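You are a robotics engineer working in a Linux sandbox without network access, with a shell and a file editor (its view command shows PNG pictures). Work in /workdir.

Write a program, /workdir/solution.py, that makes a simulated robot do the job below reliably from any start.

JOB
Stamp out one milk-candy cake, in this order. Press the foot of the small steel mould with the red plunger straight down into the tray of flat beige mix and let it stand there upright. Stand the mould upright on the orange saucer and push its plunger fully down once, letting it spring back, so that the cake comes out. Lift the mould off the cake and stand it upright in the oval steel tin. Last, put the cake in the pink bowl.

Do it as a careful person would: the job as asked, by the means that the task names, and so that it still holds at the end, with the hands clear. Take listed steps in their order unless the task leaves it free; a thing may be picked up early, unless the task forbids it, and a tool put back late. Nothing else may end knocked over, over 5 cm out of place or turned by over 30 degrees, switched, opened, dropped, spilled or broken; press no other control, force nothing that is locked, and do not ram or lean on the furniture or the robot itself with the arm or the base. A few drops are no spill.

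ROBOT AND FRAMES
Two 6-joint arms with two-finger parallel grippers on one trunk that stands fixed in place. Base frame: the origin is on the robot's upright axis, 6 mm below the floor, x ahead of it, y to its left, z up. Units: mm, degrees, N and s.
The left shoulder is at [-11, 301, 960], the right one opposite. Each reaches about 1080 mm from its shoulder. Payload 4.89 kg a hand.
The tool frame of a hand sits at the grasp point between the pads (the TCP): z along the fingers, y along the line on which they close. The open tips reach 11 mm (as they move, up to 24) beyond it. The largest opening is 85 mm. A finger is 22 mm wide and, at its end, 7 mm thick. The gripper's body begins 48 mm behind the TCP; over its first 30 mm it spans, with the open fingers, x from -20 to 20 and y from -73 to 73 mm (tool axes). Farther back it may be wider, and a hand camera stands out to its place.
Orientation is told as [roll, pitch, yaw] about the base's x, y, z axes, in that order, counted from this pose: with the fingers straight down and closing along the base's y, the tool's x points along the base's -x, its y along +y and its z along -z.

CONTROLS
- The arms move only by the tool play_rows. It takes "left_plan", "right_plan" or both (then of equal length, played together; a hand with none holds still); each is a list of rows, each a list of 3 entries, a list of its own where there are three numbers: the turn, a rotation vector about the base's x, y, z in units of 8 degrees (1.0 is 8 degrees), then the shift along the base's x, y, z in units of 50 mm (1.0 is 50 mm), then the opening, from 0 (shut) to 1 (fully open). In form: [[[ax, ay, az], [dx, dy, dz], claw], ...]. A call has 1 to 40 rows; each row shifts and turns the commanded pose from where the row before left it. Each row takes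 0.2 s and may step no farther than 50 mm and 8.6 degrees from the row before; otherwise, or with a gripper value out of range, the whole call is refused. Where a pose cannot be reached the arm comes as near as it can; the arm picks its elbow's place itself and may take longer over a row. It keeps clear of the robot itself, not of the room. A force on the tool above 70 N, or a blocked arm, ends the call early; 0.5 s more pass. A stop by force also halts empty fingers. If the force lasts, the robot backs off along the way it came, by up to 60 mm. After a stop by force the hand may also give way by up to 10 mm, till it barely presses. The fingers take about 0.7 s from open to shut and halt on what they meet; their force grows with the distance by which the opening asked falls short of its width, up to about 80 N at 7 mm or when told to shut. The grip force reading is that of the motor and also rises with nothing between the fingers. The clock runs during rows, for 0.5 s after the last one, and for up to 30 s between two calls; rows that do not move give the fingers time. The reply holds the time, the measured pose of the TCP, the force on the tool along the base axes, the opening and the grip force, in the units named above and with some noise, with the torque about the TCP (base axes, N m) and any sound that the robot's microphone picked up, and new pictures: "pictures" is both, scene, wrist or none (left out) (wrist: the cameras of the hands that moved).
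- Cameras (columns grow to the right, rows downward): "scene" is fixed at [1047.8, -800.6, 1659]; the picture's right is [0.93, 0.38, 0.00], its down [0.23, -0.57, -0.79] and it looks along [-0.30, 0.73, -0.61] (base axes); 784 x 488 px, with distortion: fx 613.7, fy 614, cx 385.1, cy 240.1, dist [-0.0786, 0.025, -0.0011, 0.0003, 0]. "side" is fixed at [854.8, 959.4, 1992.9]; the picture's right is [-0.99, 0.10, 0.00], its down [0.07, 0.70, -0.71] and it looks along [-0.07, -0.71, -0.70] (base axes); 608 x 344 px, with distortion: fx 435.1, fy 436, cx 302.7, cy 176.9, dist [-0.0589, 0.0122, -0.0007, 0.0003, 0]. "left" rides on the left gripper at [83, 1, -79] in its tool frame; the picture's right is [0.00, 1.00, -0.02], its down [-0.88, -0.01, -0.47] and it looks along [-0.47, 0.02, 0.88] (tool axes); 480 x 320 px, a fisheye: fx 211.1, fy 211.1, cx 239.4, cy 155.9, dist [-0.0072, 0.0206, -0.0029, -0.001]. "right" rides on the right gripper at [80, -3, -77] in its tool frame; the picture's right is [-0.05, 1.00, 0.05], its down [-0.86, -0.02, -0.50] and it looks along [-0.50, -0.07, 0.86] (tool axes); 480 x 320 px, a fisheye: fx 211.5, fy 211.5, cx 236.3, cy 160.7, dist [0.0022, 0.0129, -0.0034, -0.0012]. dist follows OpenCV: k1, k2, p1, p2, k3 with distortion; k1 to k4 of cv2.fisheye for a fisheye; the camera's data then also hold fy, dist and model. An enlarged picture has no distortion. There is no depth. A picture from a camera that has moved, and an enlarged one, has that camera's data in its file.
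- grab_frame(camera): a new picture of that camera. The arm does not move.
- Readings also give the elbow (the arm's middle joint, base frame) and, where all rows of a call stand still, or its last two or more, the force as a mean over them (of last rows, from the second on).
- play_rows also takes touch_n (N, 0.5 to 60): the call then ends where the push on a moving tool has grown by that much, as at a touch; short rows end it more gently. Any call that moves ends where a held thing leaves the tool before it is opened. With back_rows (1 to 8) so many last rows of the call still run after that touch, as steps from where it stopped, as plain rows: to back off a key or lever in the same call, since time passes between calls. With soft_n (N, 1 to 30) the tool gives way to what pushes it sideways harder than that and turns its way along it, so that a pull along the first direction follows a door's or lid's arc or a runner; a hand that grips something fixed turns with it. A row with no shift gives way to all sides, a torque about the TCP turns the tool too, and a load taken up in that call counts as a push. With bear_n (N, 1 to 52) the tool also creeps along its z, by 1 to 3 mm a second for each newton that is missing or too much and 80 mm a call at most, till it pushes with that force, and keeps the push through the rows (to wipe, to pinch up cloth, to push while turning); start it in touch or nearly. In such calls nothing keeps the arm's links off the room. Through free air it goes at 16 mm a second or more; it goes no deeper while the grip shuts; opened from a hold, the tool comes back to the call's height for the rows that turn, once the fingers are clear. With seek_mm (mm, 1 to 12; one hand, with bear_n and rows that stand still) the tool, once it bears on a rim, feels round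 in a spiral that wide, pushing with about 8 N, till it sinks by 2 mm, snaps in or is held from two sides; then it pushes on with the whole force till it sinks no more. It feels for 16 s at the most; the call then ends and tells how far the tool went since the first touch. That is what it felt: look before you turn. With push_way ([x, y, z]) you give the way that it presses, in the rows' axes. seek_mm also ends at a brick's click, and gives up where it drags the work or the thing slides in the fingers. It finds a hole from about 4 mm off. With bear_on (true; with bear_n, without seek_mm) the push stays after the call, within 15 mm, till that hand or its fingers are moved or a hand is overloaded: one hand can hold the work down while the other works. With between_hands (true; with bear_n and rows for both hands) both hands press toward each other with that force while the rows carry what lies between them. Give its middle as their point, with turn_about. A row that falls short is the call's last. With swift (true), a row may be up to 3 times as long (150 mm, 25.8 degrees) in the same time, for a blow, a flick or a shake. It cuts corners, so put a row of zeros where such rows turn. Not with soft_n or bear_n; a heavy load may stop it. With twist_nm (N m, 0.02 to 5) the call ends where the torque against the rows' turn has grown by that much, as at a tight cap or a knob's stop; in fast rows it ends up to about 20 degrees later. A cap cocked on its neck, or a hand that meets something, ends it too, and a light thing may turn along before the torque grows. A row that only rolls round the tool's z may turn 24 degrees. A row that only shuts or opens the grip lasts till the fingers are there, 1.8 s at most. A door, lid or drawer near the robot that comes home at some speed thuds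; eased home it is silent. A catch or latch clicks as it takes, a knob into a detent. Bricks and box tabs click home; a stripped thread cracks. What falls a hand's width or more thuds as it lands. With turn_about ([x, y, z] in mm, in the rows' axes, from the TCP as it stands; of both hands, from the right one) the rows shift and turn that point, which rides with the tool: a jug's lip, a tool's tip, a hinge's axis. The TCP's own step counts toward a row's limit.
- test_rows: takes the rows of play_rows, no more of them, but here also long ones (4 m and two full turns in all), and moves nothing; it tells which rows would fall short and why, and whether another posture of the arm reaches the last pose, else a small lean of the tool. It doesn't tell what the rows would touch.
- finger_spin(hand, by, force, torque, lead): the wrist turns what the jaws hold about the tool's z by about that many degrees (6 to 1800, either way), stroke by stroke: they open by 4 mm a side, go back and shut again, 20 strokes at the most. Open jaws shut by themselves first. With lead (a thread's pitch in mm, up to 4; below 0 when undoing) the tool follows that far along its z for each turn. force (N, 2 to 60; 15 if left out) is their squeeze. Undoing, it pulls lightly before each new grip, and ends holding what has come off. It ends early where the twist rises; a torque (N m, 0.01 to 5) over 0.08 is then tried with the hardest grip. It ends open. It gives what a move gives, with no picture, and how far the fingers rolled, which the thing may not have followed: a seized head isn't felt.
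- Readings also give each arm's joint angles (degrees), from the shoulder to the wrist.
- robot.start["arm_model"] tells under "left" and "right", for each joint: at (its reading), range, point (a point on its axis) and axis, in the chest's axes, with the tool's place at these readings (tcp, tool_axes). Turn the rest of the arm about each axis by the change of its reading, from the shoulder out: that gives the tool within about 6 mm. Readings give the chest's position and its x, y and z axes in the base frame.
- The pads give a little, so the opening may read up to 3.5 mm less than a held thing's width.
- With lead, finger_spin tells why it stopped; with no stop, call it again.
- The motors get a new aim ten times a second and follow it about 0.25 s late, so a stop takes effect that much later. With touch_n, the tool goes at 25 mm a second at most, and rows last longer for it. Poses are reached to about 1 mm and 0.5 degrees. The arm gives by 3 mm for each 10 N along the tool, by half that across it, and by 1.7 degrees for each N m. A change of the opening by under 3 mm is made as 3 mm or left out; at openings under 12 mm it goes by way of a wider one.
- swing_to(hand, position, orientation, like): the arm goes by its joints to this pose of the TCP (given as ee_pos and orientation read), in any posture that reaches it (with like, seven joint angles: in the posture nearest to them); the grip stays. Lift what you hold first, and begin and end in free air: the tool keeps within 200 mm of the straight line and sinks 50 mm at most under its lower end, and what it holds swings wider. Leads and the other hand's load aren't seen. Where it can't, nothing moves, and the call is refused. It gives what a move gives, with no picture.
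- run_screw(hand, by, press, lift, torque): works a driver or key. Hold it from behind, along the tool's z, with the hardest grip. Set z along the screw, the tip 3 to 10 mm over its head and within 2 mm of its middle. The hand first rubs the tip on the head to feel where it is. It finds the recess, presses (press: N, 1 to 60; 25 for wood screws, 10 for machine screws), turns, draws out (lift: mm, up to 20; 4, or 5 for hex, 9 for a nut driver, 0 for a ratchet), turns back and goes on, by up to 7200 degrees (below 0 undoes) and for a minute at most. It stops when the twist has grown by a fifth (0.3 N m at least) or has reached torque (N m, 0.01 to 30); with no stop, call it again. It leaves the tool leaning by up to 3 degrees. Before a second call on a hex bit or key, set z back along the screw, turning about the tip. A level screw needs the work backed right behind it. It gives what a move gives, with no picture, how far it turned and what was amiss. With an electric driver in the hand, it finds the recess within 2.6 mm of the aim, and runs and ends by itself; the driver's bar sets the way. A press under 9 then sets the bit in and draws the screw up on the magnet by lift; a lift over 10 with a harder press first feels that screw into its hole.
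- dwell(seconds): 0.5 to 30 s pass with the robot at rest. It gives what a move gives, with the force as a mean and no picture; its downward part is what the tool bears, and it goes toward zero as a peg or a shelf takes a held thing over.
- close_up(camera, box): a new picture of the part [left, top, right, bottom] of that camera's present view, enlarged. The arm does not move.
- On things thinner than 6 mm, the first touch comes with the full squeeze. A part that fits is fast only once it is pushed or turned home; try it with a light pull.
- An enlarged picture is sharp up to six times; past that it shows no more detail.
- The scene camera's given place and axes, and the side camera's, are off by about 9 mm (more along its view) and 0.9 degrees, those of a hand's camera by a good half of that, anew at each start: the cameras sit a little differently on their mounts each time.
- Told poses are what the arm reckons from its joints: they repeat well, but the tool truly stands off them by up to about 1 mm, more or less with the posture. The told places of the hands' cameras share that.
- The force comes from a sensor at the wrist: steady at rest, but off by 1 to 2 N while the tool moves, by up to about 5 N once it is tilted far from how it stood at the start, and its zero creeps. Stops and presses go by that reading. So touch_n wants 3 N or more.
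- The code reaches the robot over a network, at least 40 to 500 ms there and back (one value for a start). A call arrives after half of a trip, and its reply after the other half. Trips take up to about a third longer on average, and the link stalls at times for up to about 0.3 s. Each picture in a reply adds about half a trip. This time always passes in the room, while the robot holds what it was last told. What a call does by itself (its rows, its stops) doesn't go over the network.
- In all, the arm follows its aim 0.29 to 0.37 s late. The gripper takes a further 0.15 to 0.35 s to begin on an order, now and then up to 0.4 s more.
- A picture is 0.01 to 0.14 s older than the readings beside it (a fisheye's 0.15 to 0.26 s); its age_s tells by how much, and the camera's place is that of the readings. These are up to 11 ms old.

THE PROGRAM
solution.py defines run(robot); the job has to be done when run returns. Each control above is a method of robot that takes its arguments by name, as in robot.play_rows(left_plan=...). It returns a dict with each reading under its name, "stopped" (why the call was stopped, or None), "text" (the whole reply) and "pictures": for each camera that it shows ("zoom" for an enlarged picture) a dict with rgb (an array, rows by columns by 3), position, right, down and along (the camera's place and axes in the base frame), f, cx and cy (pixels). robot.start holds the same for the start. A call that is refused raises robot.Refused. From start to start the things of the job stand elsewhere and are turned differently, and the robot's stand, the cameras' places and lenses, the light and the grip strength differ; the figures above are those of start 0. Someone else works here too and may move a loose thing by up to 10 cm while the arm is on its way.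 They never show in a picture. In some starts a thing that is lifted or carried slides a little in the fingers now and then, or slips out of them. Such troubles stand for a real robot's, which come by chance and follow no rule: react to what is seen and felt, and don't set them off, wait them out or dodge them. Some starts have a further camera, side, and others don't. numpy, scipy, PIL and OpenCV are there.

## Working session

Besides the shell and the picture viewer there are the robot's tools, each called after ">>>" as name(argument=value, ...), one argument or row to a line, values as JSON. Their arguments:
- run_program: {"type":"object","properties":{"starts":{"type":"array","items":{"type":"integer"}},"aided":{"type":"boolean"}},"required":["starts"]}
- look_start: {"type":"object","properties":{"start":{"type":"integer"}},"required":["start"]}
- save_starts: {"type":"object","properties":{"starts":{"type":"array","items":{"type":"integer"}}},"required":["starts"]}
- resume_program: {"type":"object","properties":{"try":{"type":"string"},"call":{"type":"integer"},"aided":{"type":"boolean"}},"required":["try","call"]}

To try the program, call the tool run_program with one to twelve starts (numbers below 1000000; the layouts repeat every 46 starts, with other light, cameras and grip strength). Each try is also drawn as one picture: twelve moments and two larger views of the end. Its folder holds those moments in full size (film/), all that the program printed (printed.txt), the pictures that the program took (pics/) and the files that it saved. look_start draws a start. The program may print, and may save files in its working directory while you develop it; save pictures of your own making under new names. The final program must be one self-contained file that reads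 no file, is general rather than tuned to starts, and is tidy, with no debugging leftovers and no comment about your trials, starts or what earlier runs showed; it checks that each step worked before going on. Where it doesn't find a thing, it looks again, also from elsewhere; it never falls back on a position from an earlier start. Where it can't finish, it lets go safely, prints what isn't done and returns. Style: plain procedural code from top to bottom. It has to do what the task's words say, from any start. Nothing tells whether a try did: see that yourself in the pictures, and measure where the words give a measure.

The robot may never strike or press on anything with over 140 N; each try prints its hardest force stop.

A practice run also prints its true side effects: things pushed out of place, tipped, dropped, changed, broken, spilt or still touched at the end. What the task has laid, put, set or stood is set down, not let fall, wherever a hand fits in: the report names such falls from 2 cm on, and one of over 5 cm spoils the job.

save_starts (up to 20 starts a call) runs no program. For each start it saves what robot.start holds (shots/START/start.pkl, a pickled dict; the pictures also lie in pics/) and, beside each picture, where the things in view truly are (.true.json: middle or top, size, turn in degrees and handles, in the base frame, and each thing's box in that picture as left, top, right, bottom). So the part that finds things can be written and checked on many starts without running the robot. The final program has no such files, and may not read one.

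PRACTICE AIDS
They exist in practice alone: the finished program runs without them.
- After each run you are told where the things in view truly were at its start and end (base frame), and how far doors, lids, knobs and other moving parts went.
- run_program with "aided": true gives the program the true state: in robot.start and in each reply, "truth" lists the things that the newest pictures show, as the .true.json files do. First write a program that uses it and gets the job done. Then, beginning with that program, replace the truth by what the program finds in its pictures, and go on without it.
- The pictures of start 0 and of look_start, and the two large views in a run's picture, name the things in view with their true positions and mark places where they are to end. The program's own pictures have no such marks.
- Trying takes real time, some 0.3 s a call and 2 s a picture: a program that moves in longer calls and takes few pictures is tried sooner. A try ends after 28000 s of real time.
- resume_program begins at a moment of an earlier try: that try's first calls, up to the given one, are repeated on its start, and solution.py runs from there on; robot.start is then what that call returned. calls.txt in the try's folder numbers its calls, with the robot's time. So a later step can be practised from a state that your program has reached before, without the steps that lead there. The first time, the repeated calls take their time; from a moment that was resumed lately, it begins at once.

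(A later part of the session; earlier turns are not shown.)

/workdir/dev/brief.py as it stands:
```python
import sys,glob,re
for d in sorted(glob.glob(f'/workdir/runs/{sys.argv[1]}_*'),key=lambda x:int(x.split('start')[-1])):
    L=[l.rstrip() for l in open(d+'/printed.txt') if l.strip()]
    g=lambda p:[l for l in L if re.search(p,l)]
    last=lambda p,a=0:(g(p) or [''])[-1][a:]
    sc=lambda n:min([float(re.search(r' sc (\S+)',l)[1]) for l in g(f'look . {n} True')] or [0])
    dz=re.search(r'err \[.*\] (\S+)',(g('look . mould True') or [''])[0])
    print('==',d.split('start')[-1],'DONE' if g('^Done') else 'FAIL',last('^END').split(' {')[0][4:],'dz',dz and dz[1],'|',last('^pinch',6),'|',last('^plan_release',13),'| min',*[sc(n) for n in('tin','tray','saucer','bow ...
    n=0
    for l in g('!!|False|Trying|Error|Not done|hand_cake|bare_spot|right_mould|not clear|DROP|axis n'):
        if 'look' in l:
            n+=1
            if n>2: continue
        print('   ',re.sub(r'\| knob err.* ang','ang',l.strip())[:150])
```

>>> run_program(
  starts=[63,66,151,159,161,169,162,153,144,165],
  aided=true,
)

```text
start 63: the program ran to its end; ended at 332 s after 196 calls; force stops 0; side effects: none; picture: runs/024_start63/film.png
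truly, at the start (base frame, mm): polvoron mould middle [724.0, -249.0, 959.0], turned -153.0 degrees; polvoron mix top [783.0, -6.0, 932.0], turned -166.0 degrees; saucer middle [852.0, 325.0, 924.0], turned 15.0 degrees; mould plunger middle [724.0, -249.0, 1023.0], slid to -0.0 (shut 0.0, open 13.0); oval flan tin middle [801.0, -566.0, 933.0], turned -130.0 degrees; melamine bowl middle [979.0, -45.0, 943.0], turned 178.0 degrees
truly, at the end (base frame, mm): polvoron mould middle [802.0, -565.0, 963.0], turned -132.0 degrees; polvoron mix top [783.0, -6.0, 932.0], turned -166.0 degrees; saucer middle [852.0, 325.0, 924.0], turned 15.0 degrees; mould plunger middle [802.0, -565.0, 1027.0], slid to -0.0 (shut 0.0, open 13.0); oval flan tin middle [801.0, -566.0, 933.0], turned -130.0 degrees; melamine bowl middle [979.0, -45.0, 943.0], turned 178.0 degrees
truly, parts that move: mould plunger slides from 0 (shut) to 13 (open) mm: -0 at the start, -0 to 12.6 on the way, -0 at the end; bowl cabinet left drawer slides from 0 (shut) to 344 (open) mm: 0 at the start, 0 to 0 on the way, 0 at the end; bowl cabinet right drawer slides from 0 (shut) to 344 (open) mm: 0 at the start, 0 to 0 on the way, 0 at the end; baking cabinet right drawer slides from 0 (shut) to 344 (open) mm: 0 at the start, 0 to 0 on the way, 0 at the end; sealer time dial turns from 0 (shut) to 240 (open) degrees: 0 at the start, 0 to 0 on the way, 0 at the end; baking cabinet left drawer slides from 0 (shut) to 344 (open) mm: 0 at the start, 0 to 0 on the way, 0 at the end; ice crusher lid turns from 0 (shut) to 110 (open) degrees: -0 at the start, -0 to -0 on the way, -0 at the end; ice crusher crank turns from 0 (shut) to 360 (open) degrees: 0 at the start, 0 to 0 on the way, 0 at the end

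start 66: the program ran to its end; ended at 402 s after 199 calls; force stops 0; side effects: none; picture: runs/024_start66/film.png
truly, at the start (base frame, mm): polvoron mould middle [819.0, -109.0, 985.0], turned -97.0 degrees; polvoron mix top [793.0, 60.0, 958.0], turned 170.0 degrees; saucer middle [870.0, 423.0, 948.0], turned -109.0 degrees; mould plunger middle [819.0, -109.0, 1050.0], slid to -0.0 (shut 0.0, open 13.0); oval flan tin middle [812.0, -345.0, 958.0], turned -54.0 degrees; melamine bowl middle [970.0, 33.0, 969.0], turned -167.0 degrees
truly, at the end (base frame, mm): polvoron mould middle [812.0, -345.0, 989.0], turned -114.0 degrees; polvoron mix top [793.0, 60.0, 958.0], turned 170.0 degrees; saucer middle [870.0, 423.0, 948.0], turned -109.0 degrees; mould plunger middle [812.0, -345.0, 1054.0], slid to -0.0 (shut 0.0, open 13.0); oval flan tin middle [812.0, -345.0, 958.0], turned -54.0 degrees; melamine bowl middle [970.0, 33.0, 969.0], turned -167.0 degrees
truly, parts that move: mould plunger slides from 0 (shut) to 13 (open) mm: -0 at the start, -0 to 12.8 on the way, -0 at the end; bowl cabinet left drawer slides from 0 (shut) to 351 (open) mm: 0 at the start, 0 to 0 on the way, 0 at the end; bowl cabinet right drawer slides from 0 (shut) to 351 (open) mm: 0 at the start, 0 to 0 on the way, 0 at the end; baking cabinet right drawer slides from 0 (shut) to 351 (open) mm: 58.4 at the start, 58.4 to 58.4 on the way, 58.4 at the end; sealer time dial turns from 0 (shut) to 240 (open) degrees: 0 at the start, 0 to 0 on the way, 0 at the end; baking cabinet left drawer slides from 0 (shut) to 351 (open) mm: 40.2 at the start, 40.2 to 40.2 on the way, 40.2 at the end; ice crusher crank turns from 0 (shut) to 360 (open) degrees: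 0 at the start, 0 to 0 on the way, 0 at the end; ice crusher lid turns from 0 (shut) to 110 (open) degrees: -0 at the start, -0 to -0 on the way, -0 at the end

start 151: the program ran to its end; ended at 357 s after 164 calls; force stops 0; side effects: none; picture: runs/024_start151/film.png
truly, at the start (base frame, mm): polvoron mould middle [822.0, -152.0, 986.0], turned 134.0 degrees; polvoron mix top [904.0, 270.0, 959.0], turned 177.0 degrees; saucer middle [684.0, 364.0, 950.0], turned 77.0 degrees; mould plunger middle [822.0, -152.0, 1051.0], slid to -0.0 (shut 0.0, open 13.0); oval flan tin middle [896.0, 39.0, 959.0], turned -131.0 degrees; melamine bowl middle [1083.0, 257.0, 970.0], turned -158.0 degrees
truly, at the end (base frame, mm): polvoron mould middle [897.0, 40.0, 990.0], turned 100.0 degrees; polvoron mix top [904.0, 270.0, 959.0], turned 177.0 degrees; saucer middle [684.0, 364.0, 950.0], turned 77.0 degrees; mould plunger middle [897.0, 40.0, 1055.0], slid to -0.0 (shut 0.0, open 13.0); oval flan tin middle [896.0, 39.0, 959.0], turned -131.0 degrees; melamine bowl middle [1083.0, 257.0, 970.0], turned -158.0 degrees
truly, parts that move: mould plunger slides from 0 (shut) to 13 (open) mm: -0 at the start, -0 to 12.8 on the way, -0 at the end; bowl cabinet right drawer slides from 0 (shut) to 351 (open) mm: 44.4 at the start, 44.4 to 44.4 on the way, 44.4 at the end; ice crusher lid turns from 0 (shut) to 110 (open) degrees: -0 at the start, -0 to -0 on the way, -0 at the end; ice crusher crank turns from 0 (shut) to 360 (open) degrees: 0 at the start, 0 to 0 on the way, 0 at the end; bowl cabinet left drawer slides from 0 (shut) to 351 (open) mm: 0 at the start, 0 to 0 on the way, 0 at the end; baking cabinet right drawer slides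 from 0 (shut) to 351 (open) mm: 0 at the start, 0 to 0 on the way, 0 at the end

start 159: the program ran to its end; ended at 301 s after 167 calls; force stops 0; side effects: none; picture: runs/024_start159/film.png
truly, at the start (base frame, mm): polvoron mould middle [439.0, -1081.0, 852.0], turned -44.0 degrees; polvoron mix top [454.0, -919.0, 829.0], turned 169.0 degrees; saucer middle [327.0, -641.0, 822.0], turned 106.0 degrees; mould plunger middle [439.0, -1081.0, 909.0], slid to -0.0 (shut 0.0, open 11.0); oval flan tin middle [446.0, -1273.0, 830.0], turned -168.0 degrees; melamine bowl middle [612.0, -919.0, 839.0], turned -160.0 degrees; sealer arm middle [737.0, -252.0, 995.0], turned to -0.0 degrees (shut 0.0, open 50.0); tray of polvoron mix middle [454.0, -919.0, 827.0], turned 169.0 degrees; impulse sealer plug middle [890.0, -58.0, 998.0], turned -84.0 degrees
truly, at the end (base frame, mm): polvoron mould middle [449.0, -1274.0, 856.0], turned -1.0 degrees; polvoron mix top [454.0, -919.0, 829.0], turned 169.0 degrees; saucer middle [328.0, -641.0, 822.0], turned 106.0 degrees; mould plunger middle [449.0, -1274.0, 913.0], slid to -0.0 (shut 0.0, open 11.0); oval flan tin middle [446.0, -1273.0, 830.0], turned -168.0 degrees; melamine bowl middle [612.0, -919.0, 839.0], turned -160.0 degrees
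truly, parts that move: mould plunger slides from 0 (shut) to 11 (open) mm: -0 at the start, -0 to 11.1 on the way, -0 at the end; sealer arm turns from 0 (shut) to 50 (open) degrees: -0 at the start, -0 to -0 on the way, -0 at the end; bowl cabinet left drawer slides from 0 (shut) to 302 (open) mm: 0 at the start, 0 to 0 on the way, 0 at the end; ice crusher lid turns from 0 (shut) to 110 (open) degrees: -0 at the start, -0 to -0 on the way, -0 at the end; ice crusher crank turns from 0 (shut) to 360 (open) degrees: 0 at the start, 0 to 0 on the way, 0 at the end; bowl cabinet right drawer slides from 0 (shut) to 302 (open) mm: 0 at the start, 0 to 0 on the way, 0 at the end; baking cabinet right drawer slides from 0 (shut) to 302 (open) mm: 45.7 at the start, 45.7 to 45.7 on the way, 45.7 at the end; sealer time dial turns from 0 (shut) to 240 (open) degrees: 0 at the start, 0 to 0 on the way, 0 at the end

start 161: the program ran to its end; ended at 329 s after 186 calls; force stops 0; side effects: none; picture: runs/024_start161/film.png
truly, at the start (base frame, mm): polvoron mould middle [318.0, -1143.0, 849.0], turned 13.0 degrees; polvoron mix top [315.0, -943.0, 826.0], turned -166.0 degrees; saucer middle [403.0, -584.0, 818.0], turned 66.0 degrees; mould plunger middle [318.0, -1143.0, 906.0], slid to -0.0 (shut 0.0, open 11.0); oval flan tin middle [286.0, -1439.0, 826.0], turned -91.0 degrees; melamine bowl middle [618.0, -1039.0, 836.0], turned -4.0 degrees; tray of polvoron mix middle [315.0, -943.0, 823.0], turned -166.0 degrees; saucer middle [461.0, -825.0, 818.0], turned 176.0 degrees
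truly, at the end (base frame, mm): polvoron mould middle [289.0, -1440.0, 853.0], turned 83.0 degrees; polvoron mix top [315.0, -943.0, 826.0], turned -166.0 degrees; saucer middle [404.0, -584.0, 818.0], turned 66.0 degrees; mould plunger middle [289.0, -1440.0, 910.0], slid to -0.0 (shut 0.0, open 11.0); oval flan tin middle [286.0, -1439.0, 826.0], turned -91.0 degrees; melamine bowl middle [625.0, -956.0, 836.0], turned -5.0 degrees
truly, parts that move: mould plunger slides from 0 (shut) to 11 (open) mm: -0 at the start, -0 to 11.2 on the way, -0 at the end; bowl cabinet left drawer slides from 0 (shut) to 306 (open) mm: 0 at the start, 0 to 0 on the way, 0 at the end; bowl cabinet right drawer slides from 0 (shut) to 306 (open) mm: 53.8 at the start, 53.8 to 53.8 on the way, 53.8 at the end; ice crusher lid turns from 0 (shut) to 110 (open) degrees: -0 at the start, -0 to -0 on the way, -0 at the end; ice crusher crank turns from 0 (shut) to 360 (open) degrees: 0 at the start, 0 to 0 on the way, 0 at the end; sealer arm turns from 0 (shut) to 50 (open) degrees: -0 at the start, -0 to -0 on the way, -0 at the end; baking cabinet right drawer slides from 0 (shut) to 306 (open) mm: 0 at the start, 0 to 0 on the way, 0 at the end; baking cabinet left drawer slides from 0 (shut) to 306 (open) mm: 0 at the start, 0 to 0 on the way, 0 at the end

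start 169: the program ran to its end; ended at 288 s after 156 calls; force stops 0; side effects: none; picture: runs/024_start169/film.png
truly, at the start (base frame, mm): polvoron mould middle [819.0, 361.0, 982.0], turned 25.0 degrees; polvoron mix top [571.0, 672.0, 955.0], turned -130.0 degrees; saucer middle [255.0, 828.0, 946.0], turned -177.0 degrees; mould plunger middle [819.0, 361.0, 1047.0], slid to -0.0 (shut 0.0, open 13.0); oval flan tin middle [637.0, 362.0, 955.0], turned -78.0 degrees; melamine bowl middle [739.0, 754.0, 966.0], turned -142.0 degrees
truly, at the end (base frame, mm): polvoron mould middle [637.0, 364.0, 986.0], turned 54.0 degrees; polvoron mix top [571.0, 672.0, 955.0], turned -130.0 degrees; saucer middle [255.0, 828.0, 946.0], turned -177.0 degrees; mould plunger middle [637.0, 364.0, 1052.0], slid to -0.0 (shut 0.0, open 13.0); oval flan tin middle [637.0, 362.0, 955.0], turned -78.0 degrees; melamine bowl middle [739.0, 754.0, 966.0], turned -142.0 degrees; tray of polvoron mix middle [571.0, 672.0, 952.0], turned -130.0 degrees
truly, parts that move: mould plunger slides from 0 (shut) to 13 (open) mm: -0 at the start, -0 to 12.9 on the way, -0 at the end; bowl cabinet right drawer slides from 0 (shut) to 353 (open) mm: 42.7 at the start, 42.7 to 42.7 on the way, 42.7 at the end; ice crusher lid turns from 0 (shut) to 110 (open) degrees: -0 at the start, -0 to -0 on the way, -0 at the end; ice crusher crank turns from 0 (shut) to 360 (open) degrees: 0 at the start, 0 to 0 on the way, 0 at the end; bowl cabinet left drawer slides from 0 (shut) to 353 (open) mm: 0 at the start, 0 to 0 on the way, 0 at the end; baking cabinet right drawer slides from 0 (shut) to 353 (open) mm: 0 at the start, 0 to 0 on the way, 0 at the end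; baking cabinet left drawer slides from 0 (shut) to 353 (open) mm: 60.9 at the start, 60.9 to 60.9 on the way, 60.9 at the end; sealer time dial turns from 0 (shut) to 240 (open) degrees: 0 at the start, 0 to 0 on the way, 0 at the end

start 162: the program ran to its end; ended at 276 s after 169 calls; force stops 0; side effects: none; picture: runs/024_start162/film.png
truly, at the start (base frame, mm): polvoron mould middle [670.0, -171.0, 851.0], turned 67.0 degrees; polvoron mix top [653.0, 98.0, 827.0], turned -180.0 degrees; saucer middle [727.0, 438.0, 820.0], turned 46.0 degrees; mould plunger middle [670.0, -171.0, 907.0], slid to -0.0 (shut 0.0, open 11.0); oval flan tin middle [720.0, -288.0, 828.0], turned 131.0 degrees; melamine bowl middle [797.0, 72.0, 837.0], turned -166.0 degrees; tray of polvoron mix middle [653.0, 98.0, 825.0], turned -180.0 degrees; saucer middle [797.0, 225.0, 820.0], turned -180.0 degrees; ice block middle [764.0, -126.0, 831.0], turned -132.0 degrees; ice block middle [810.0, -138.0, 831.0], turned -132.0 degrees; ice block middle [792.0, -95.0, 831.0], turned -132.0 degrees; ice tub middle [793.0, -124.0, 825.0], turned -132.0 degrees; garlic clove middle [850.0, -248.0, 817.0], turned -86.0 degrees
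truly, at the end (base frame, mm): polvoron mould middle [723.0, -287.0, 854.0], turned 68.0 degrees; polvoron mix top [653.0, 98.0, 827.0], turned -180.0 degrees; saucer middle [726.0, 437.0, 820.0], turned 46.0 degrees; mould plunger middle [723.0, -287.0, 911.0], slid to -0.0 (shut 0.0, open 11.0); oval flan tin middle [720.0, -288.0, 828.0], turned 131.0 degrees; melamine bowl middle [797.0, 72.0, 837.0], turned -166.0 degrees
truly, parts that move: mould plunger slides from 0 (shut) to 11 (open) mm: -0 at the start, -0 to 11.2 on the way, -0 at the end; bowl cabinet right drawer slides from 0 (shut) to 306 (open) mm: 0 at the start, 0 to 0 on the way, 0 at the end; bowl cabinet left drawer slides from 0 (shut) to 306 (open) mm: 0 at the start, 0 to 0 on the way, 0 at the end; baking cabinet right drawer slides from 0 (shut) to 306 (open) mm: 59.5 at the start, 59.5 to 59.5 on the way, 59.5 at the end; sealer time dial turns from 0 (shut) to 240 (open) degrees: 0 at the start, 0 to 0 on the way, 0 at the end; baking cabinet left drawer slides from 0 (shut) to 306 (open) mm: 0 at the start, 0 to 0 on the way, 0 at the end; ice crusher lid turns from 0 (shut) to 110 (open) degrees: -0 at the start, -0 to -0 on the way, -0 at the end; ice crusher crank turns from 0 (shut) to 360 (open) degrees: 0 at the start, 0 to 0 on the way, 0 at the end

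start 153: the program ran to its end; ended at 249 s after 162 calls; force stops 0; side effects: none; picture: runs/024_start153/film.png
truly, at the start (base frame, mm): polvoron mould middle [705.0, 183.0, 900.0], turned 120.0 degrees; polvoron mix top [678.0, 357.0, 875.0], turned -161.0 degrees; saucer middle [712.0, 783.0, 867.0], turned 29.0 degrees; mould plunger middle [705.0, 183.0, 959.0], slid to -0.0 (shut 0.0, open 12.0); oval flan tin middle [822.0, -2.0, 876.0], turned 69.0 degrees; melamine bowl middle [985.0, 380.0, 886.0], turned 17.0 degrees; tray of polvoron mix middle [678.0, 357.0, 873.0], turned -161.0 degrees
truly, at the end (base frame, mm): polvoron mould middle [823.0, -5.0, 904.0], turned 90.0 degrees; polvoron mix top [678.0, 357.0, 875.0], turned -161.0 degrees; saucer middle [713.0, 783.0, 867.0], turned 29.0 degrees; mould plunger middle [823.0, -5.0, 963.0], slid to -0.0 (shut 0.0, open 12.0); oval flan tin middle [822.0, -2.0, 876.0], turned 69.0 degrees; melamine bowl middle [985.0, 380.0, 886.0], turned 17.0 degrees
truly, parts that move: mould plunger slides from 0 (shut) to 12 (open) mm: -0 at the start, -0 to 11.7 on the way, -0 at the end; bowl cabinet left drawer slides from 0 (shut) to 320 (open) mm: 0 at the start, 0 to 0 on the way, 0 at the end; bowl cabinet right drawer slides from 0 (shut) to 320 (open) mm: 0 at the start, 0 to 0 on the way, 0 at the end; ice crusher lid turns from 0 (shut) to 110 (open) degrees: -0 at the start, -0 to -0 on the way, -0 at the end; baking cabinet right drawer slides from 0 (shut) to 320 (open) mm: 39.6 at the start, 39.6 to 39.6 on the way, 39.6 at the end; sealer time dial turns from 0 (shut) to 240 (open) degrees: 0 at the start, 0 to 0 on the way, 0 at the end; baking cabinet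 left drawer slides from 0 (shut) to 320 (open) mm: 0 at the start, 0 to 0 on the way, 0 at the end; ice crusher crank turns from 0 (shut) to 360 (open) degrees: 0 at the start, 0 to 0 on the way, 0 at the end

start 144: the program ran to its end; ended at 549 s after 303 calls; force stops 0; side effects: none; picture: runs/024_start144/film.png
truly, at the start (base frame, mm): polvoron mould middle [929.0, -421.0, 966.0], turned -43.0 degrees; polvoron mix top [775.0, -100.0, 939.0], turned -162.0 degrees; saucer middle [831.0, 276.0, 931.0], turned -161.0 degrees; mould plunger middle [929.0, -421.0, 1030.0], slid to -0.0 (shut 0.0, open 13.0); oval flan tin middle [767.0, -397.0, 940.0], turned -120.0 degrees; melamine bowl middle [1017.0, -138.0, 950.0], turned -99.0 degrees
truly, at the end (base frame, mm): polvoron mould middle [747.0, -441.0, 970.0], turned 149.0 degrees; polvoron mix top [775.0, -100.0, 939.0], turned -162.0 degrees; saucer middle [831.0, 276.0, 931.0], turned -161.0 degrees; mould plunger middle [747.0, -441.0, 1034.0], slid to -0.0 (shut 0.0, open 13.0); oval flan tin middle [745.0, -441.0, 940.0], turned -126.0 degrees; melamine bowl middle [1017.0, -138.0, 950.0], turned -99.0 degrees
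truly, parts that move: mould plunger slides from 0 (shut) to 13 (open) mm: -0 at the start, -0 to 12.6 on the way, -0 at the end; ice crusher crank turns from 0 (shut) to 360 (open) degrees: 0 at the start, 0 to 0 on the way, 0 at the end; bowl cabinet right drawer slides from 0 (shut) to 344 (open) mm: 0 at the start, 0 to 0 on the way, 0 at the end; ice crusher lid turns from 0 (shut) to 110 (open) degrees: -0 at the start, -0 to -0 on the way, -0 at the end; bowl cabinet left drawer slides from 0 (shut) to 344 (open) mm: 32 at the start, 32 to 32 on the way, 32 at the end; baking cabinet right drawer slides from 0 (shut) to 344 (open) mm: 0 at the start, 0 to 0 on the way, 0 at the end; sealer time dial turns from 0 (shut) to 240 (open) degrees: 0 at the start, 0 to 0 on the way, 0 at the end; baking cabinet left drawer slides from 0 (shut) to 344 (open) mm: 0 at the start, 0 to 0 on the way, 0 at the end

start 165: the program ran to its end; ended at 254 s after 164 calls; force stops 0; side effects: none; picture: runs/024_start165/film.png
truly, at the start (base frame, mm): polvoron mould middle [688.0, -365.0, 991.0], turned -60.0 degrees; polvoron mix top [894.0, -128.0, 964.0], turned -168.0 degrees; saucer middle [728.0, 128.0, 955.0], turned -79.0 degrees; mould plunger middle [688.0, -365.0, 1056.0], slid to -0.0 (shut 0.0, open 13.0); oval flan tin middle [749.0, -620.0, 965.0], turned 97.0 degrees; melamine bowl middle [1077.0, -176.0, 975.0], turned -173.0 degrees
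truly, at the end (base frame, mm): polvoron mould middle [749.0, -620.0, 995.0], turned -47.0 degrees; polvoron mix top [894.0, -128.0, 964.0], turned -168.0 degrees; saucer middle [728.0, 128.0, 955.0], turned -79.0 degrees; mould plunger middle [749.0, -620.0, 1061.0], slid to -0.0 (shut 0.0, open 13.0); oval flan tin middle [749.0, -620.0, 965.0], turned 97.0 degrees; melamine bowl middle [1077.0, -176.0, 975.0], turned -173.0 degrees
truly, parts that move: mould plunger slides from 0 (shut) to 13 (open) mm: -0 at the start, -0 to 12.8 on the way, -0 at the end; ice crusher lid turns from 0 (shut) to 110 (open) degrees: -0 at the start, -0 to -0 on the way, -0 at the end; ice crusher crank turns from 0 (shut) to 360 (open) degrees: 0 at the start, 0 to 0 on the way, 0 at the end; bowl cabinet left drawer slides from 0 (shut) to 350 (open) mm: 0 at the start, 0 to 0 on the way, 0 at the end; bowl cabinet right drawer slides from 0 (shut) to 350 (open) mm: 0 at the start, 0 to 0 on the way, 0 at the end; baking cabinet right drawer slides from 0 (shut) to 350 (open) mm: 0 at the start, 0 to 0 on the way, 0 at the end
```

```bash
cd /workdir && python3 dev/brief.py 024 2>&1 | head -120; ls; ls runs 2>/dev/null | tail -20
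```

```text
== 63 DONE calls 196 pics 76 t 332.0 scale 0.997 counter 914.3 dz 0.3 | seen 34.1 read 34.6 asked 33.8 gf 1.8 | 25.0 l sw346 t38 b0 span808 fall 10 | min 0.58 0.62 0.73 0.63 0.86
    [114 t169] bare_spot
== 66 DONE calls 199 pics 76 t 402.0 scale 1.025 counter 936.7 dz -2.3 | seen 35.5 read 35.2 asked 34.4 gf 3.9 | 25.0 l sw346 t25 b0 span807 fall 2 | min 0.64 0.69 0.75 0.63 0.89
    [117 t211] bare_spot
== 144 DONE calls 303 pics 123 t 548.9 scale 1.004 counter 920.2 dz -0.8 | seen 34.4 read 34.0 asked 33.2 gf 3.6 | 42.5 r sw346 t35 b0 span795 fall 5 | min 0.61 0.61 0.69 0.59 0.89
    Trying again, because stopped in row 5 (right hand): the held thing left the tool; the commanded pose is now the measured one
    !! tin moved [ 767. -397.  940.] -> [ 745. -441.  940.] tilt 0 calls 125..130
    140 axis n3 knob [ 886.6 -458.4   14.8] a [ 16.2 -98.  -11.9] sc 0.38 ang 2.5 stem err [3.8 1.5 2.7]
    [140 t234] right_mould
    [140 t234] bare_spot
    !! mould moved [ 873. -397.  940.] -> [ 859. -253.  966.] tilt 0 calls 146..162
    172 axis n3 knob [ 859.  -251.7  109.8] a [  2.2   0.8 100. ] sc 0.37 ang 1.4 stem err [-1.3  0.8  0.5]
    Trying again, because stopped in row 4 (right hand): the held thing left the tool; the commanded pose is now the measured one
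    204 axis n3 knob [ 898.  -348.    16.1] a [ 77.7 -62.6   7.1] sc 0.38 ang 10.1 stem err [ 3.   2.4 -7.4]
    [204 t340] right_mould
    [204 t340] bare_spot
    !! mould moved [ 846. -311.  940.] -> [ 889. -449.  966.] tilt 0 calls 208..227
    237 axis n3 knob [ 889.  -448.4  109.5] a [  0.5  -2.1 100. ] sc 0.28 ang 1.2 stem err [-0.3  1.9  0.2]
== 151 DONE calls 164 pics 67 t 356.8 scale 1.022 counter 940.9 dz 0.9 | seen 37.8 read 38.3 asked 37.5 gf 2.8 | 35.0 l sw14 t42 b0 span813 fall 14 | min 0.61 0.62 0.72 0.73 0.88
== 153 DONE calls 162 pics 66 t 249.1 scale 0.931 counter 857.8 dz -0.2 | seen 33.2 read 32.8 asked 31.9 gf 5.4 | 25.0 l sw14 t22 b0 span746 fall 2 | min 0.46 0.73 0.75 0.63 0.9
== 159 DONE calls 167 pics 67 t 301.0 scale 0.878 counter 814.7 dz 1.7 | seen 31.2 read 30.8 asked 29.9 gf 5.0 | 25.0 r sw346 t22 b0 span563 fall 2 | min 0.62 0.57 0.55 0.67 0.89
== 161 DONE calls 186 pics 70 t 329.1 scale 0.891 counter 808.9 dz -0.1 | seen 30.7 read 29.9 asked 29.1 gf 4.5 | 25.0 r sw346 t22 b0 span590 fall 2 | min 0.57 0.63 0.69 0.7 0.89
    Trying again, because the right hand fell 76 mm short
    Trying again, because the right hand fell 25 mm short
    Trying again, because the right hand fell 12 mm short
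    !! bowl moved [  618. -1039.   836.] -> [ 625. -956.  836.] tilt 0 calls 164..166
    166 look r bowl False sw346 t22 h105
== 162 DONE calls 169 pics 68 t 276.5 scale 0.885 counter 811.0 dz -0.0 | seen 30.9 read 31.4 asked 30.6 gf 1.3 | 25.0 l sw20 t22 b0 span640 fall 2 | min 0.65 0.71 0.73 0.61 0.84
== 165 DONE calls 164 pics 70 t 254.2 scale 1.021 counter 944.9 dz -1.1 | seen 36.6 read 38.3 asked 37.5 gf 4.0 | 35.0 r sw14 t42 b0 span812 fall 17 | min 0.68 0.58 0.77 0.77 0.85
== 169 DONE calls 156 pics 66 t 287.7 scale 1.030 counter 935.2 dz -0.8 | seen 34.3 read 34.7 asked 33.9 gf 2.2 | 25.0 l sw14 t25 b0 span590 fall 1 | min 0.64 0.75 0.77 0.73 0.87
build.sh
dev
pics
runs
shots
solution.py
src
start0
tab.py
tab2.py
023_start105
023_start107
023_start110
023_start111
023_start112
023_start114
023_start117
023_start118
023_start119
023_start124
024_start144
024_start151
024_start153
024_start159
024_start161
024_start162
024_start165
024_start169
024_start63
024_start66
```

```bash
cd /workdir; cat build.sh; cat dev/brief.py
```

```text
#!/bin/sh
# ./build.sh [dev [extra.py]]
cd /workdir; cat src/*.py > solution.py; [ "$1" = dev ] && cat dev/wrap.py >> solution.py; [ -n "$2" ] && cat dev/$2.py >> solution.py; python3 -m py_compile solution.py; rm -rf __pycache__; wc -l solution.py
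import sys,glob,re
for d in sorted(glob.glob(f'/workdir/runs/{sys.argv[1]}_*'),key=lambda x:int(x.split('start')[-1])):
    L=[l.rstrip() for l in open(d+'/printed.txt') if l.strip()]
    g=lambda p:[l for l in L if re.search(p,l)]
    last=lambda p,a=0:(g(p) or [''])[-1][a:]
    sc=lambda n:min([float(re.search(r' sc (\S+)',l)[1]) for l in g(f'look . {n} True')] or [0])
    dz=re.search(r'err \[.*\] (\S+)',(g('look . mould True') or [''])[0])
    print('==',d.split('start')[-1],'DONE' if g('^Done') else 'FAIL',last('^END').split(' {')[0][4:],'dz',dz and dz[1],'|',last('^pinch',6),'|',last('^plan_release',13),'| min',*[sc(n) for n in('tin','tray','saucer','bowl','cake')])
    n=0
    for l in g('!!|False|Trying|Error|Not done|hand_cake|bare_spot|right_mould|not clear|DROP|axis n'):
        if 'look' in l:
            n+=1
            if n>2: continue
        print('   ',re.sub(r'\| knob err.* ang','ang',l.strip())[:150])
```

```bash
cd /workdir && cat runs/024_start144/printed.txt | cut -c1-220 | head -120; ls runs/024_start144 runs/024_start144/film
```

```text
   23 look r mould True sw332 t45 h205 [ 929.3 -419.8  920.2] yaw 138 sc 0.00 sz 0.000 d 0.1 | err [0.3 1.2] -0.8 yaw 1 tilt 0
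[23 t31] find tin
   26 look r tin True sw340 t25 h360 [ 768.3 -395.7  924.2] yaw 60 sc 0.75 sz 0.980 d 31.5 | err [1.3 1.3] 3.2 yaw 0 tilt 0
[26 t36] find bowl
   29 look r bowl True sw340 t45 h360 [1018.2 -134.4  926.2] yaw 0 sc 0.59 sz 0.980 d 34.8 | err [1.2 3.6] 5.2 yaw -81 tilt 0
[29 t41] find tray
   31 look r tray True sw340 t25 h360 [773.4 -99.7 938.8] yaw 20 sc 0.61 sz 1.000 d 34.0 | err [-1.6  0.3] 17.8 yaw 2 tilt 0
[31 t43] find saucer
   33 look r saucer True sw340 t45 h359 [829.  278.3 925.7] yaw 0 sc 0.70 sz 1.000 d 46.6 | err [-2.   2.3] 4.7 yaw -19 tilt 0
[33 t46] pick_mould tray
   36 look r mould True sw313 t45 h170 [ 929.4 -419.1  920.2] yaw 137 sc 0.00 sz 0.000 d 0.7 | err [0.4 1.9] -0.8 yaw 0 tilt 0
   39 look r mould True sw316 t45 h104 [ 929.5 -419.4  920.2] yaw 138 sc 0.00 sz 0.000 d 0.3 | err [0.5 1.6] -0.8 yaw 1 tilt 0
close_on_stem r sw319 t45 b0 span665
knob_in_hand [ 46.3  -0.3 -30.3]
[44 t65] set_mould right tray
   46 look r tray True sw322 t45 h135 [ 762.  -102.3  938.8] yaw 20 sc 0.68 sz 1.000 d 11.7 | err [-13.   -2.3] 17.8 yaw 2 tilt 0
   48 look r tray True sw321 t45 h135 [773.3 -99.9 938.8] yaw 20 sc 0.73 sz 1.000 d 11.6 | err [-1.7  0.1] 17.8 yaw 2 tilt 0
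   50 look r tray True sw322 t45 h134 [ 774.5 -101.1  938.8] yaw 20 sc 0.68 sz 1.000 d 1.7 | err [-0.5 -1.1] 17.8 yaw 2 tilt 0
knob_in_hand [ 46.5  -1.2 -31.1]
feel_down True h76.5 F[-2.0, -0.2, 1.1]
   56 look r tray True sw322 t45 h76 [773.2 -97.3 938.8] yaw 16 sc 0.81 sz 1.000 d 4.0 | err [-1.8  2.7] 17.8 yaw -2 tilt 0
   61 look r tray True sw316 t45 h170 [775.7 -99.9 938.8] yaw 20 sc 0.72 sz 1.000 d 3.6 | err [0.7 0.1] 17.8 yaw 2 tilt 0
   63 look r mould True sw316 t45 h170 [ 774.9 -102.5  938.8] yaw 160 sc 0.00 sz 0.000 d 0.5 | err [-0.1  0.5] -1.2 yaw 0 tilt 0
[63 t93] pick_mould saucer
   66 look r mould True sw311 t45 h170 [ 774.7 -102.3  938.8] yaw 159 sc 0.00 sz 0.000 d 0.3 | err [-0.3  0.7] -1.2 yaw -1 tilt 0
   69 look r mould True sw313 t45 h122 [ 774.9 -102.1  938.8] yaw 161 sc 0.00 sz 0.000 d 0.3 | err [-0.1  0.9] -1.2 yaw 1 tilt 0
close_on_stem r sw317 t45 b0 span588
knob_in_hand [ 45.7  -0.6 -30.2]
[74 t110] set_mould right saucer
   76 look r saucer True sw346 t45 h135 [830.2 278.2 925.7] yaw 0 sc 0.84 sz 1.020 d 1.2 | err [-0.8  2.2] 4.7 yaw -19 tilt 0
knob_in_hand [ 45.6  -0.8 -30.6]
feel_down True h63.4 F[-3.1, 1.6, 0.1]
   82 look r saucer True sw346 t45 h63 [830.2 278.2 925.7] yaw 0 sc 0.83 sz 1.000 d 0.0 | err [-0.8  2.2] 4.7 yaw -19 tilt 0
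   86 look r saucer True sw344 t45 h171 [830.2 279.4 925.7] yaw 0 sc 0.69 sz 1.020 d 1.2 | err [-0.8  3.4] 4.7 yaw -19 tilt 0
   88 look r mould True sw344 t45 h171 [831.1 278.3 925.7] yaw 22 sc 0.00 sz 0.000 d 0.6 | err [-0.9  1.3] -0.3 yaw -1 tilt 0
[88 t130] push_plunger
   96 look l mould True sw41 t45 h173 [831.1 277.8 925.7] yaw 22 sc 0.00 sz 0.000 d 0.5 | err [-0.9  0.8] -0.3 yaw -1 tilt 0
push_to_stop True
   108 look l mould True sw41 t45 h173 [831.  277.8 925.7] yaw 22 sc 0.00 sz 0.000 d 0.1 | err [-1.   0.8] -0.3 yaw -1 tilt 0
[108 t175] pick_mould tin
   115 look r mould True sw342 t45 h170 [831.1 278.  925.7] yaw 22 sc 0.00 sz 0.000 d 0.3 | err [-0.9  1. ] -0.3 yaw -1 tilt 0
   118 look r mould True sw344 t45 h109 [830.7 278.3 925.7] yaw 23 sc 0.00 sz 0.000 d 0.5 | err [-1.3  1.3] -0.3 yaw 0 tilt 0
close_on_stem r sw345 t45 b0 span799
knob_in_hand [ 45.7  -0.1 -29.2]
[123 t213] set_mould right tin
   125 look r tin True sw333 t45 h134 [ 767.  -395.8  924.2] yaw 60 sc 0.75 sz 1.020 d 1.3 | err [-0.   1.2] 3.2 yaw 0 tilt 0
Trying again, because stopped in row 5 (right hand): the held thing left the tool; the commanded pose is now the measured one
[128 t224] find mould
  !! tin moved [ 767. -397.  940.] -> [ 745. -441.  940.] tilt 0 calls 125..130
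   140 axis n3 knob [ 886.6 -458.4   14.8] a [ 16.2 -98.  -11.9] sc 0.38 | knob err [0.7 0.6 1.8] [1.5 1.2 1.6] ang 2.5 stem err [3.8 1.5 2.7]
[140 t234] pick_mould tin
[140 t234] right_mould
[140 t234] bare_spot
close_on_stem r sw294 t-23 b9 span724
feel_down True h62.5 F[-1.6, -0.8, 2.0]
[160 t291] find mould
  !! mould moved [ 873. -397.  940.] -> [ 859. -253.  966.] tilt 0 calls 146..162
   172 axis n3 knob [ 859.  -251.7  109.8] a [  2.2   0.8 100. ] sc 0.37 | knob err [-0.4  0.6  0.8] [0.  1.3 0.5] ang 1.4 stem err [-1.3  0.8  0.5]
   174 look r mould True sw333 t45 h190 [ 858.7 -252.3  920.2] yaw 41 sc 0.00 sz 0.000 d 0.7 | err [-0.3  0.7] -0.8 yaw -1 tilt 0
   177 look r mould True sw289 t45 h170 [ 858.4 -252.2  920.2] yaw 41 sc 0.00 sz 0.000 d 0.3 | err [-0.6  0.8] -0.8 yaw -1 tilt 0
   180 look r mould True sw294 t45 h103 [ 858.8 -252.2  920.2] yaw 41 sc 0.00 sz 0.000 d 0.5 | err [-0.2  0.8] -0.8 yaw -1 tilt 0
close_on_stem r sw297 t45 b0 span659
knob_in_hand [ 45.4  -0.6 -29.6]
[185 t320] set_mould right tin
   187 look r tin True sw328 t45 h135 [ 744.5 -439.5  924.2] yaw 56 sc 0.73 sz 1.020 d 49.2 | err [-0.5  1.5] 3.2 yaw 2 tilt 0
   189 look r tin True sw328 t45 h135 [ 745.7 -439.5  924.2] yaw 56 sc 0.77 sz 1.020 d 1.2 | err [0.7 1.5] 3.2 yaw 2 tilt 0
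Trying again, because stopped in row 4 (right hand): the held thing left the tool; the commanded pose is now the measured one
[192 t330] find mould
   204 axis n3 knob [ 898.  -348.    16.1] a [ 77.7 -62.6   7.1] sc 0.38 | knob err [0.7 0.3 2.1] [1.6 0.3 2.8] ang 10.1 stem err [ 3.   2.4 -7.4]
[204 t340] pick_mould tin
[204 t340] right_mould
[204 t340] bare_spot
close_on_stem r sw325 t-12 b-1 span771
feel_down True h66.1 F[-3.9, 1.5, 0.1]
[225 t405] find mould
  !! mould moved [ 846. -311.  940.] -> [ 889. -449.  966.] tilt 0 calls 208..227
   237 axis n3 knob [ 889.  -448.4  109.5] a [  0.5  -2.1 100. ] sc 0.28 | knob err [-0.4  0.4  0.9] [0.  0.6 0.2] ang 1.2 stem err [-0.3  1.9  0.2]
   239 look r mould True sw19 t25 h190 [ 888.7 -448.6  920.2] yaw 111 sc 0.00 sz 0.000 d 0.4 | err [-0.3  0.4] -0.8 yaw -2 tilt 0
   244 look r mould True sw282 t45 h170 [ 888.7 -447.9  920.2] yaw 112 sc 0.00 sz 0.000 d 0.7 | err [-0.3  1.1] -0.8 yaw -1 tilt 0
   247 look r mould True sw287 t45 h104 [ 888.8 -447.9  920.2] yaw 113 sc 0.00 sz 0.000 d 0.1 | err [-0.2  1.1] -0.8 yaw 0 tilt 0
close_on_stem r sw290 t45 b0 span689
knob_in_hand [ 46.4  -0.9 -30. ]
[252 t447] set_mould right tin
   254 look r tin True sw327 t45 h135 [ 745.7 -439.5  924.2] yaw 56 sc 0.77 sz 1.020 d 0.0 | err [0.7 1.5] 3.2 yaw 2 tilt 0
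knob_in_hand [ 45.9  -0.4 -30.2]
feel_down True h62.1 F[-0.9, -0.7, 1.1]
   263 look r tin True sw320 t45 h170 [ 745.7 -440.7  924.2] yaw 52 sc 0.61 sz 0.980 d 1.2 | err [0.7 0.3] 3.2 yaw -2 tilt 0
   265 look r mould True sw320 t45 h170 [ 747.  -440.   924.2] yaw 148 sc 0.00 sz 0.000 d 0.9 | err [-0.  1.] -0.8 yaw -1 tilt 0
[265 t467] pick_cake
   268 look r cake True sw345 t43 h170 [830.5 277.8 925.7] yaw 24 sc 0.92 sz 0.970 d 0.6
   271 look r cake True sw346 t42 h65 [831.1 278.4 925.7] yaw 24 sc 0.89 sz 1.000 d 0.8
feel_down True h29.6 F[-2.6, 1.8, 0.4]
pinch seen 34.4 read 34.0 asked 33.2 gf 3.6
[285 t512] set_cake right
plan_release 42.5 r sw346 t35 b0 span795 fall 5
   287 look r bowl True sw346 t35 h170 [1016.9 -135.6  926.2] yaw 0 sc 0.67 sz 1.000 d 1.8 | err [-0.1  2.4] 5.2 yaw -81 tilt 0
   289 look r bowl True sw346 t35 h105 [1018.2 -135.6  926.2] yaw 0 sc 0.76 sz 0.980 d 1.3 | err [1.2 2.4] 5.2 yaw -81 tilt 0
   293 look r bowl True sw346 t35 h37 [1016.8 -135.6  926.2] yaw 0 sc 0.70 sz 1.000 d 1.4 | err [-0.2  2.4] 5.2 yaw -81 tilt 0
   297 look r bowl True sw346 t35 h170 [1016.8 -135.6  926.2] yaw 0 sc 0.74 sz 0.980 d 0.0 | err [-0.2  2.4] 5.2 yaw -81 tilt 0
   299 look r cake True sw346 t35 h170 [1029.4 -136.8  926.2] yaw 176 sc 0.92 sz 0.940 d 12.7
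Done: the mould stands in the tin and the cake lies in the bowl.
[299 t534] empty_hands
END calls 303 pics 123 t 548.9 scale 1.004 counter 920.2 {'right': array([-1.1, -2. , -3.4]), 'left': array([-4.9, -3.1,  2.3])} cpu 37
                                                                                                                                                                                                                            
runs/024_start144:
calls.txt
film
film.png
looks.pkl
moves.txt
pics
printed.txt
solution.py

runs/024_start144/film:
00_0s.png
01_9s.png
02_39s.png
03_63s.png
04_88s.png
05_112s.png
06_173s.png
07_218s.png
08_270s.png
09_338s.png
10_477s.png
11_549s.png
```

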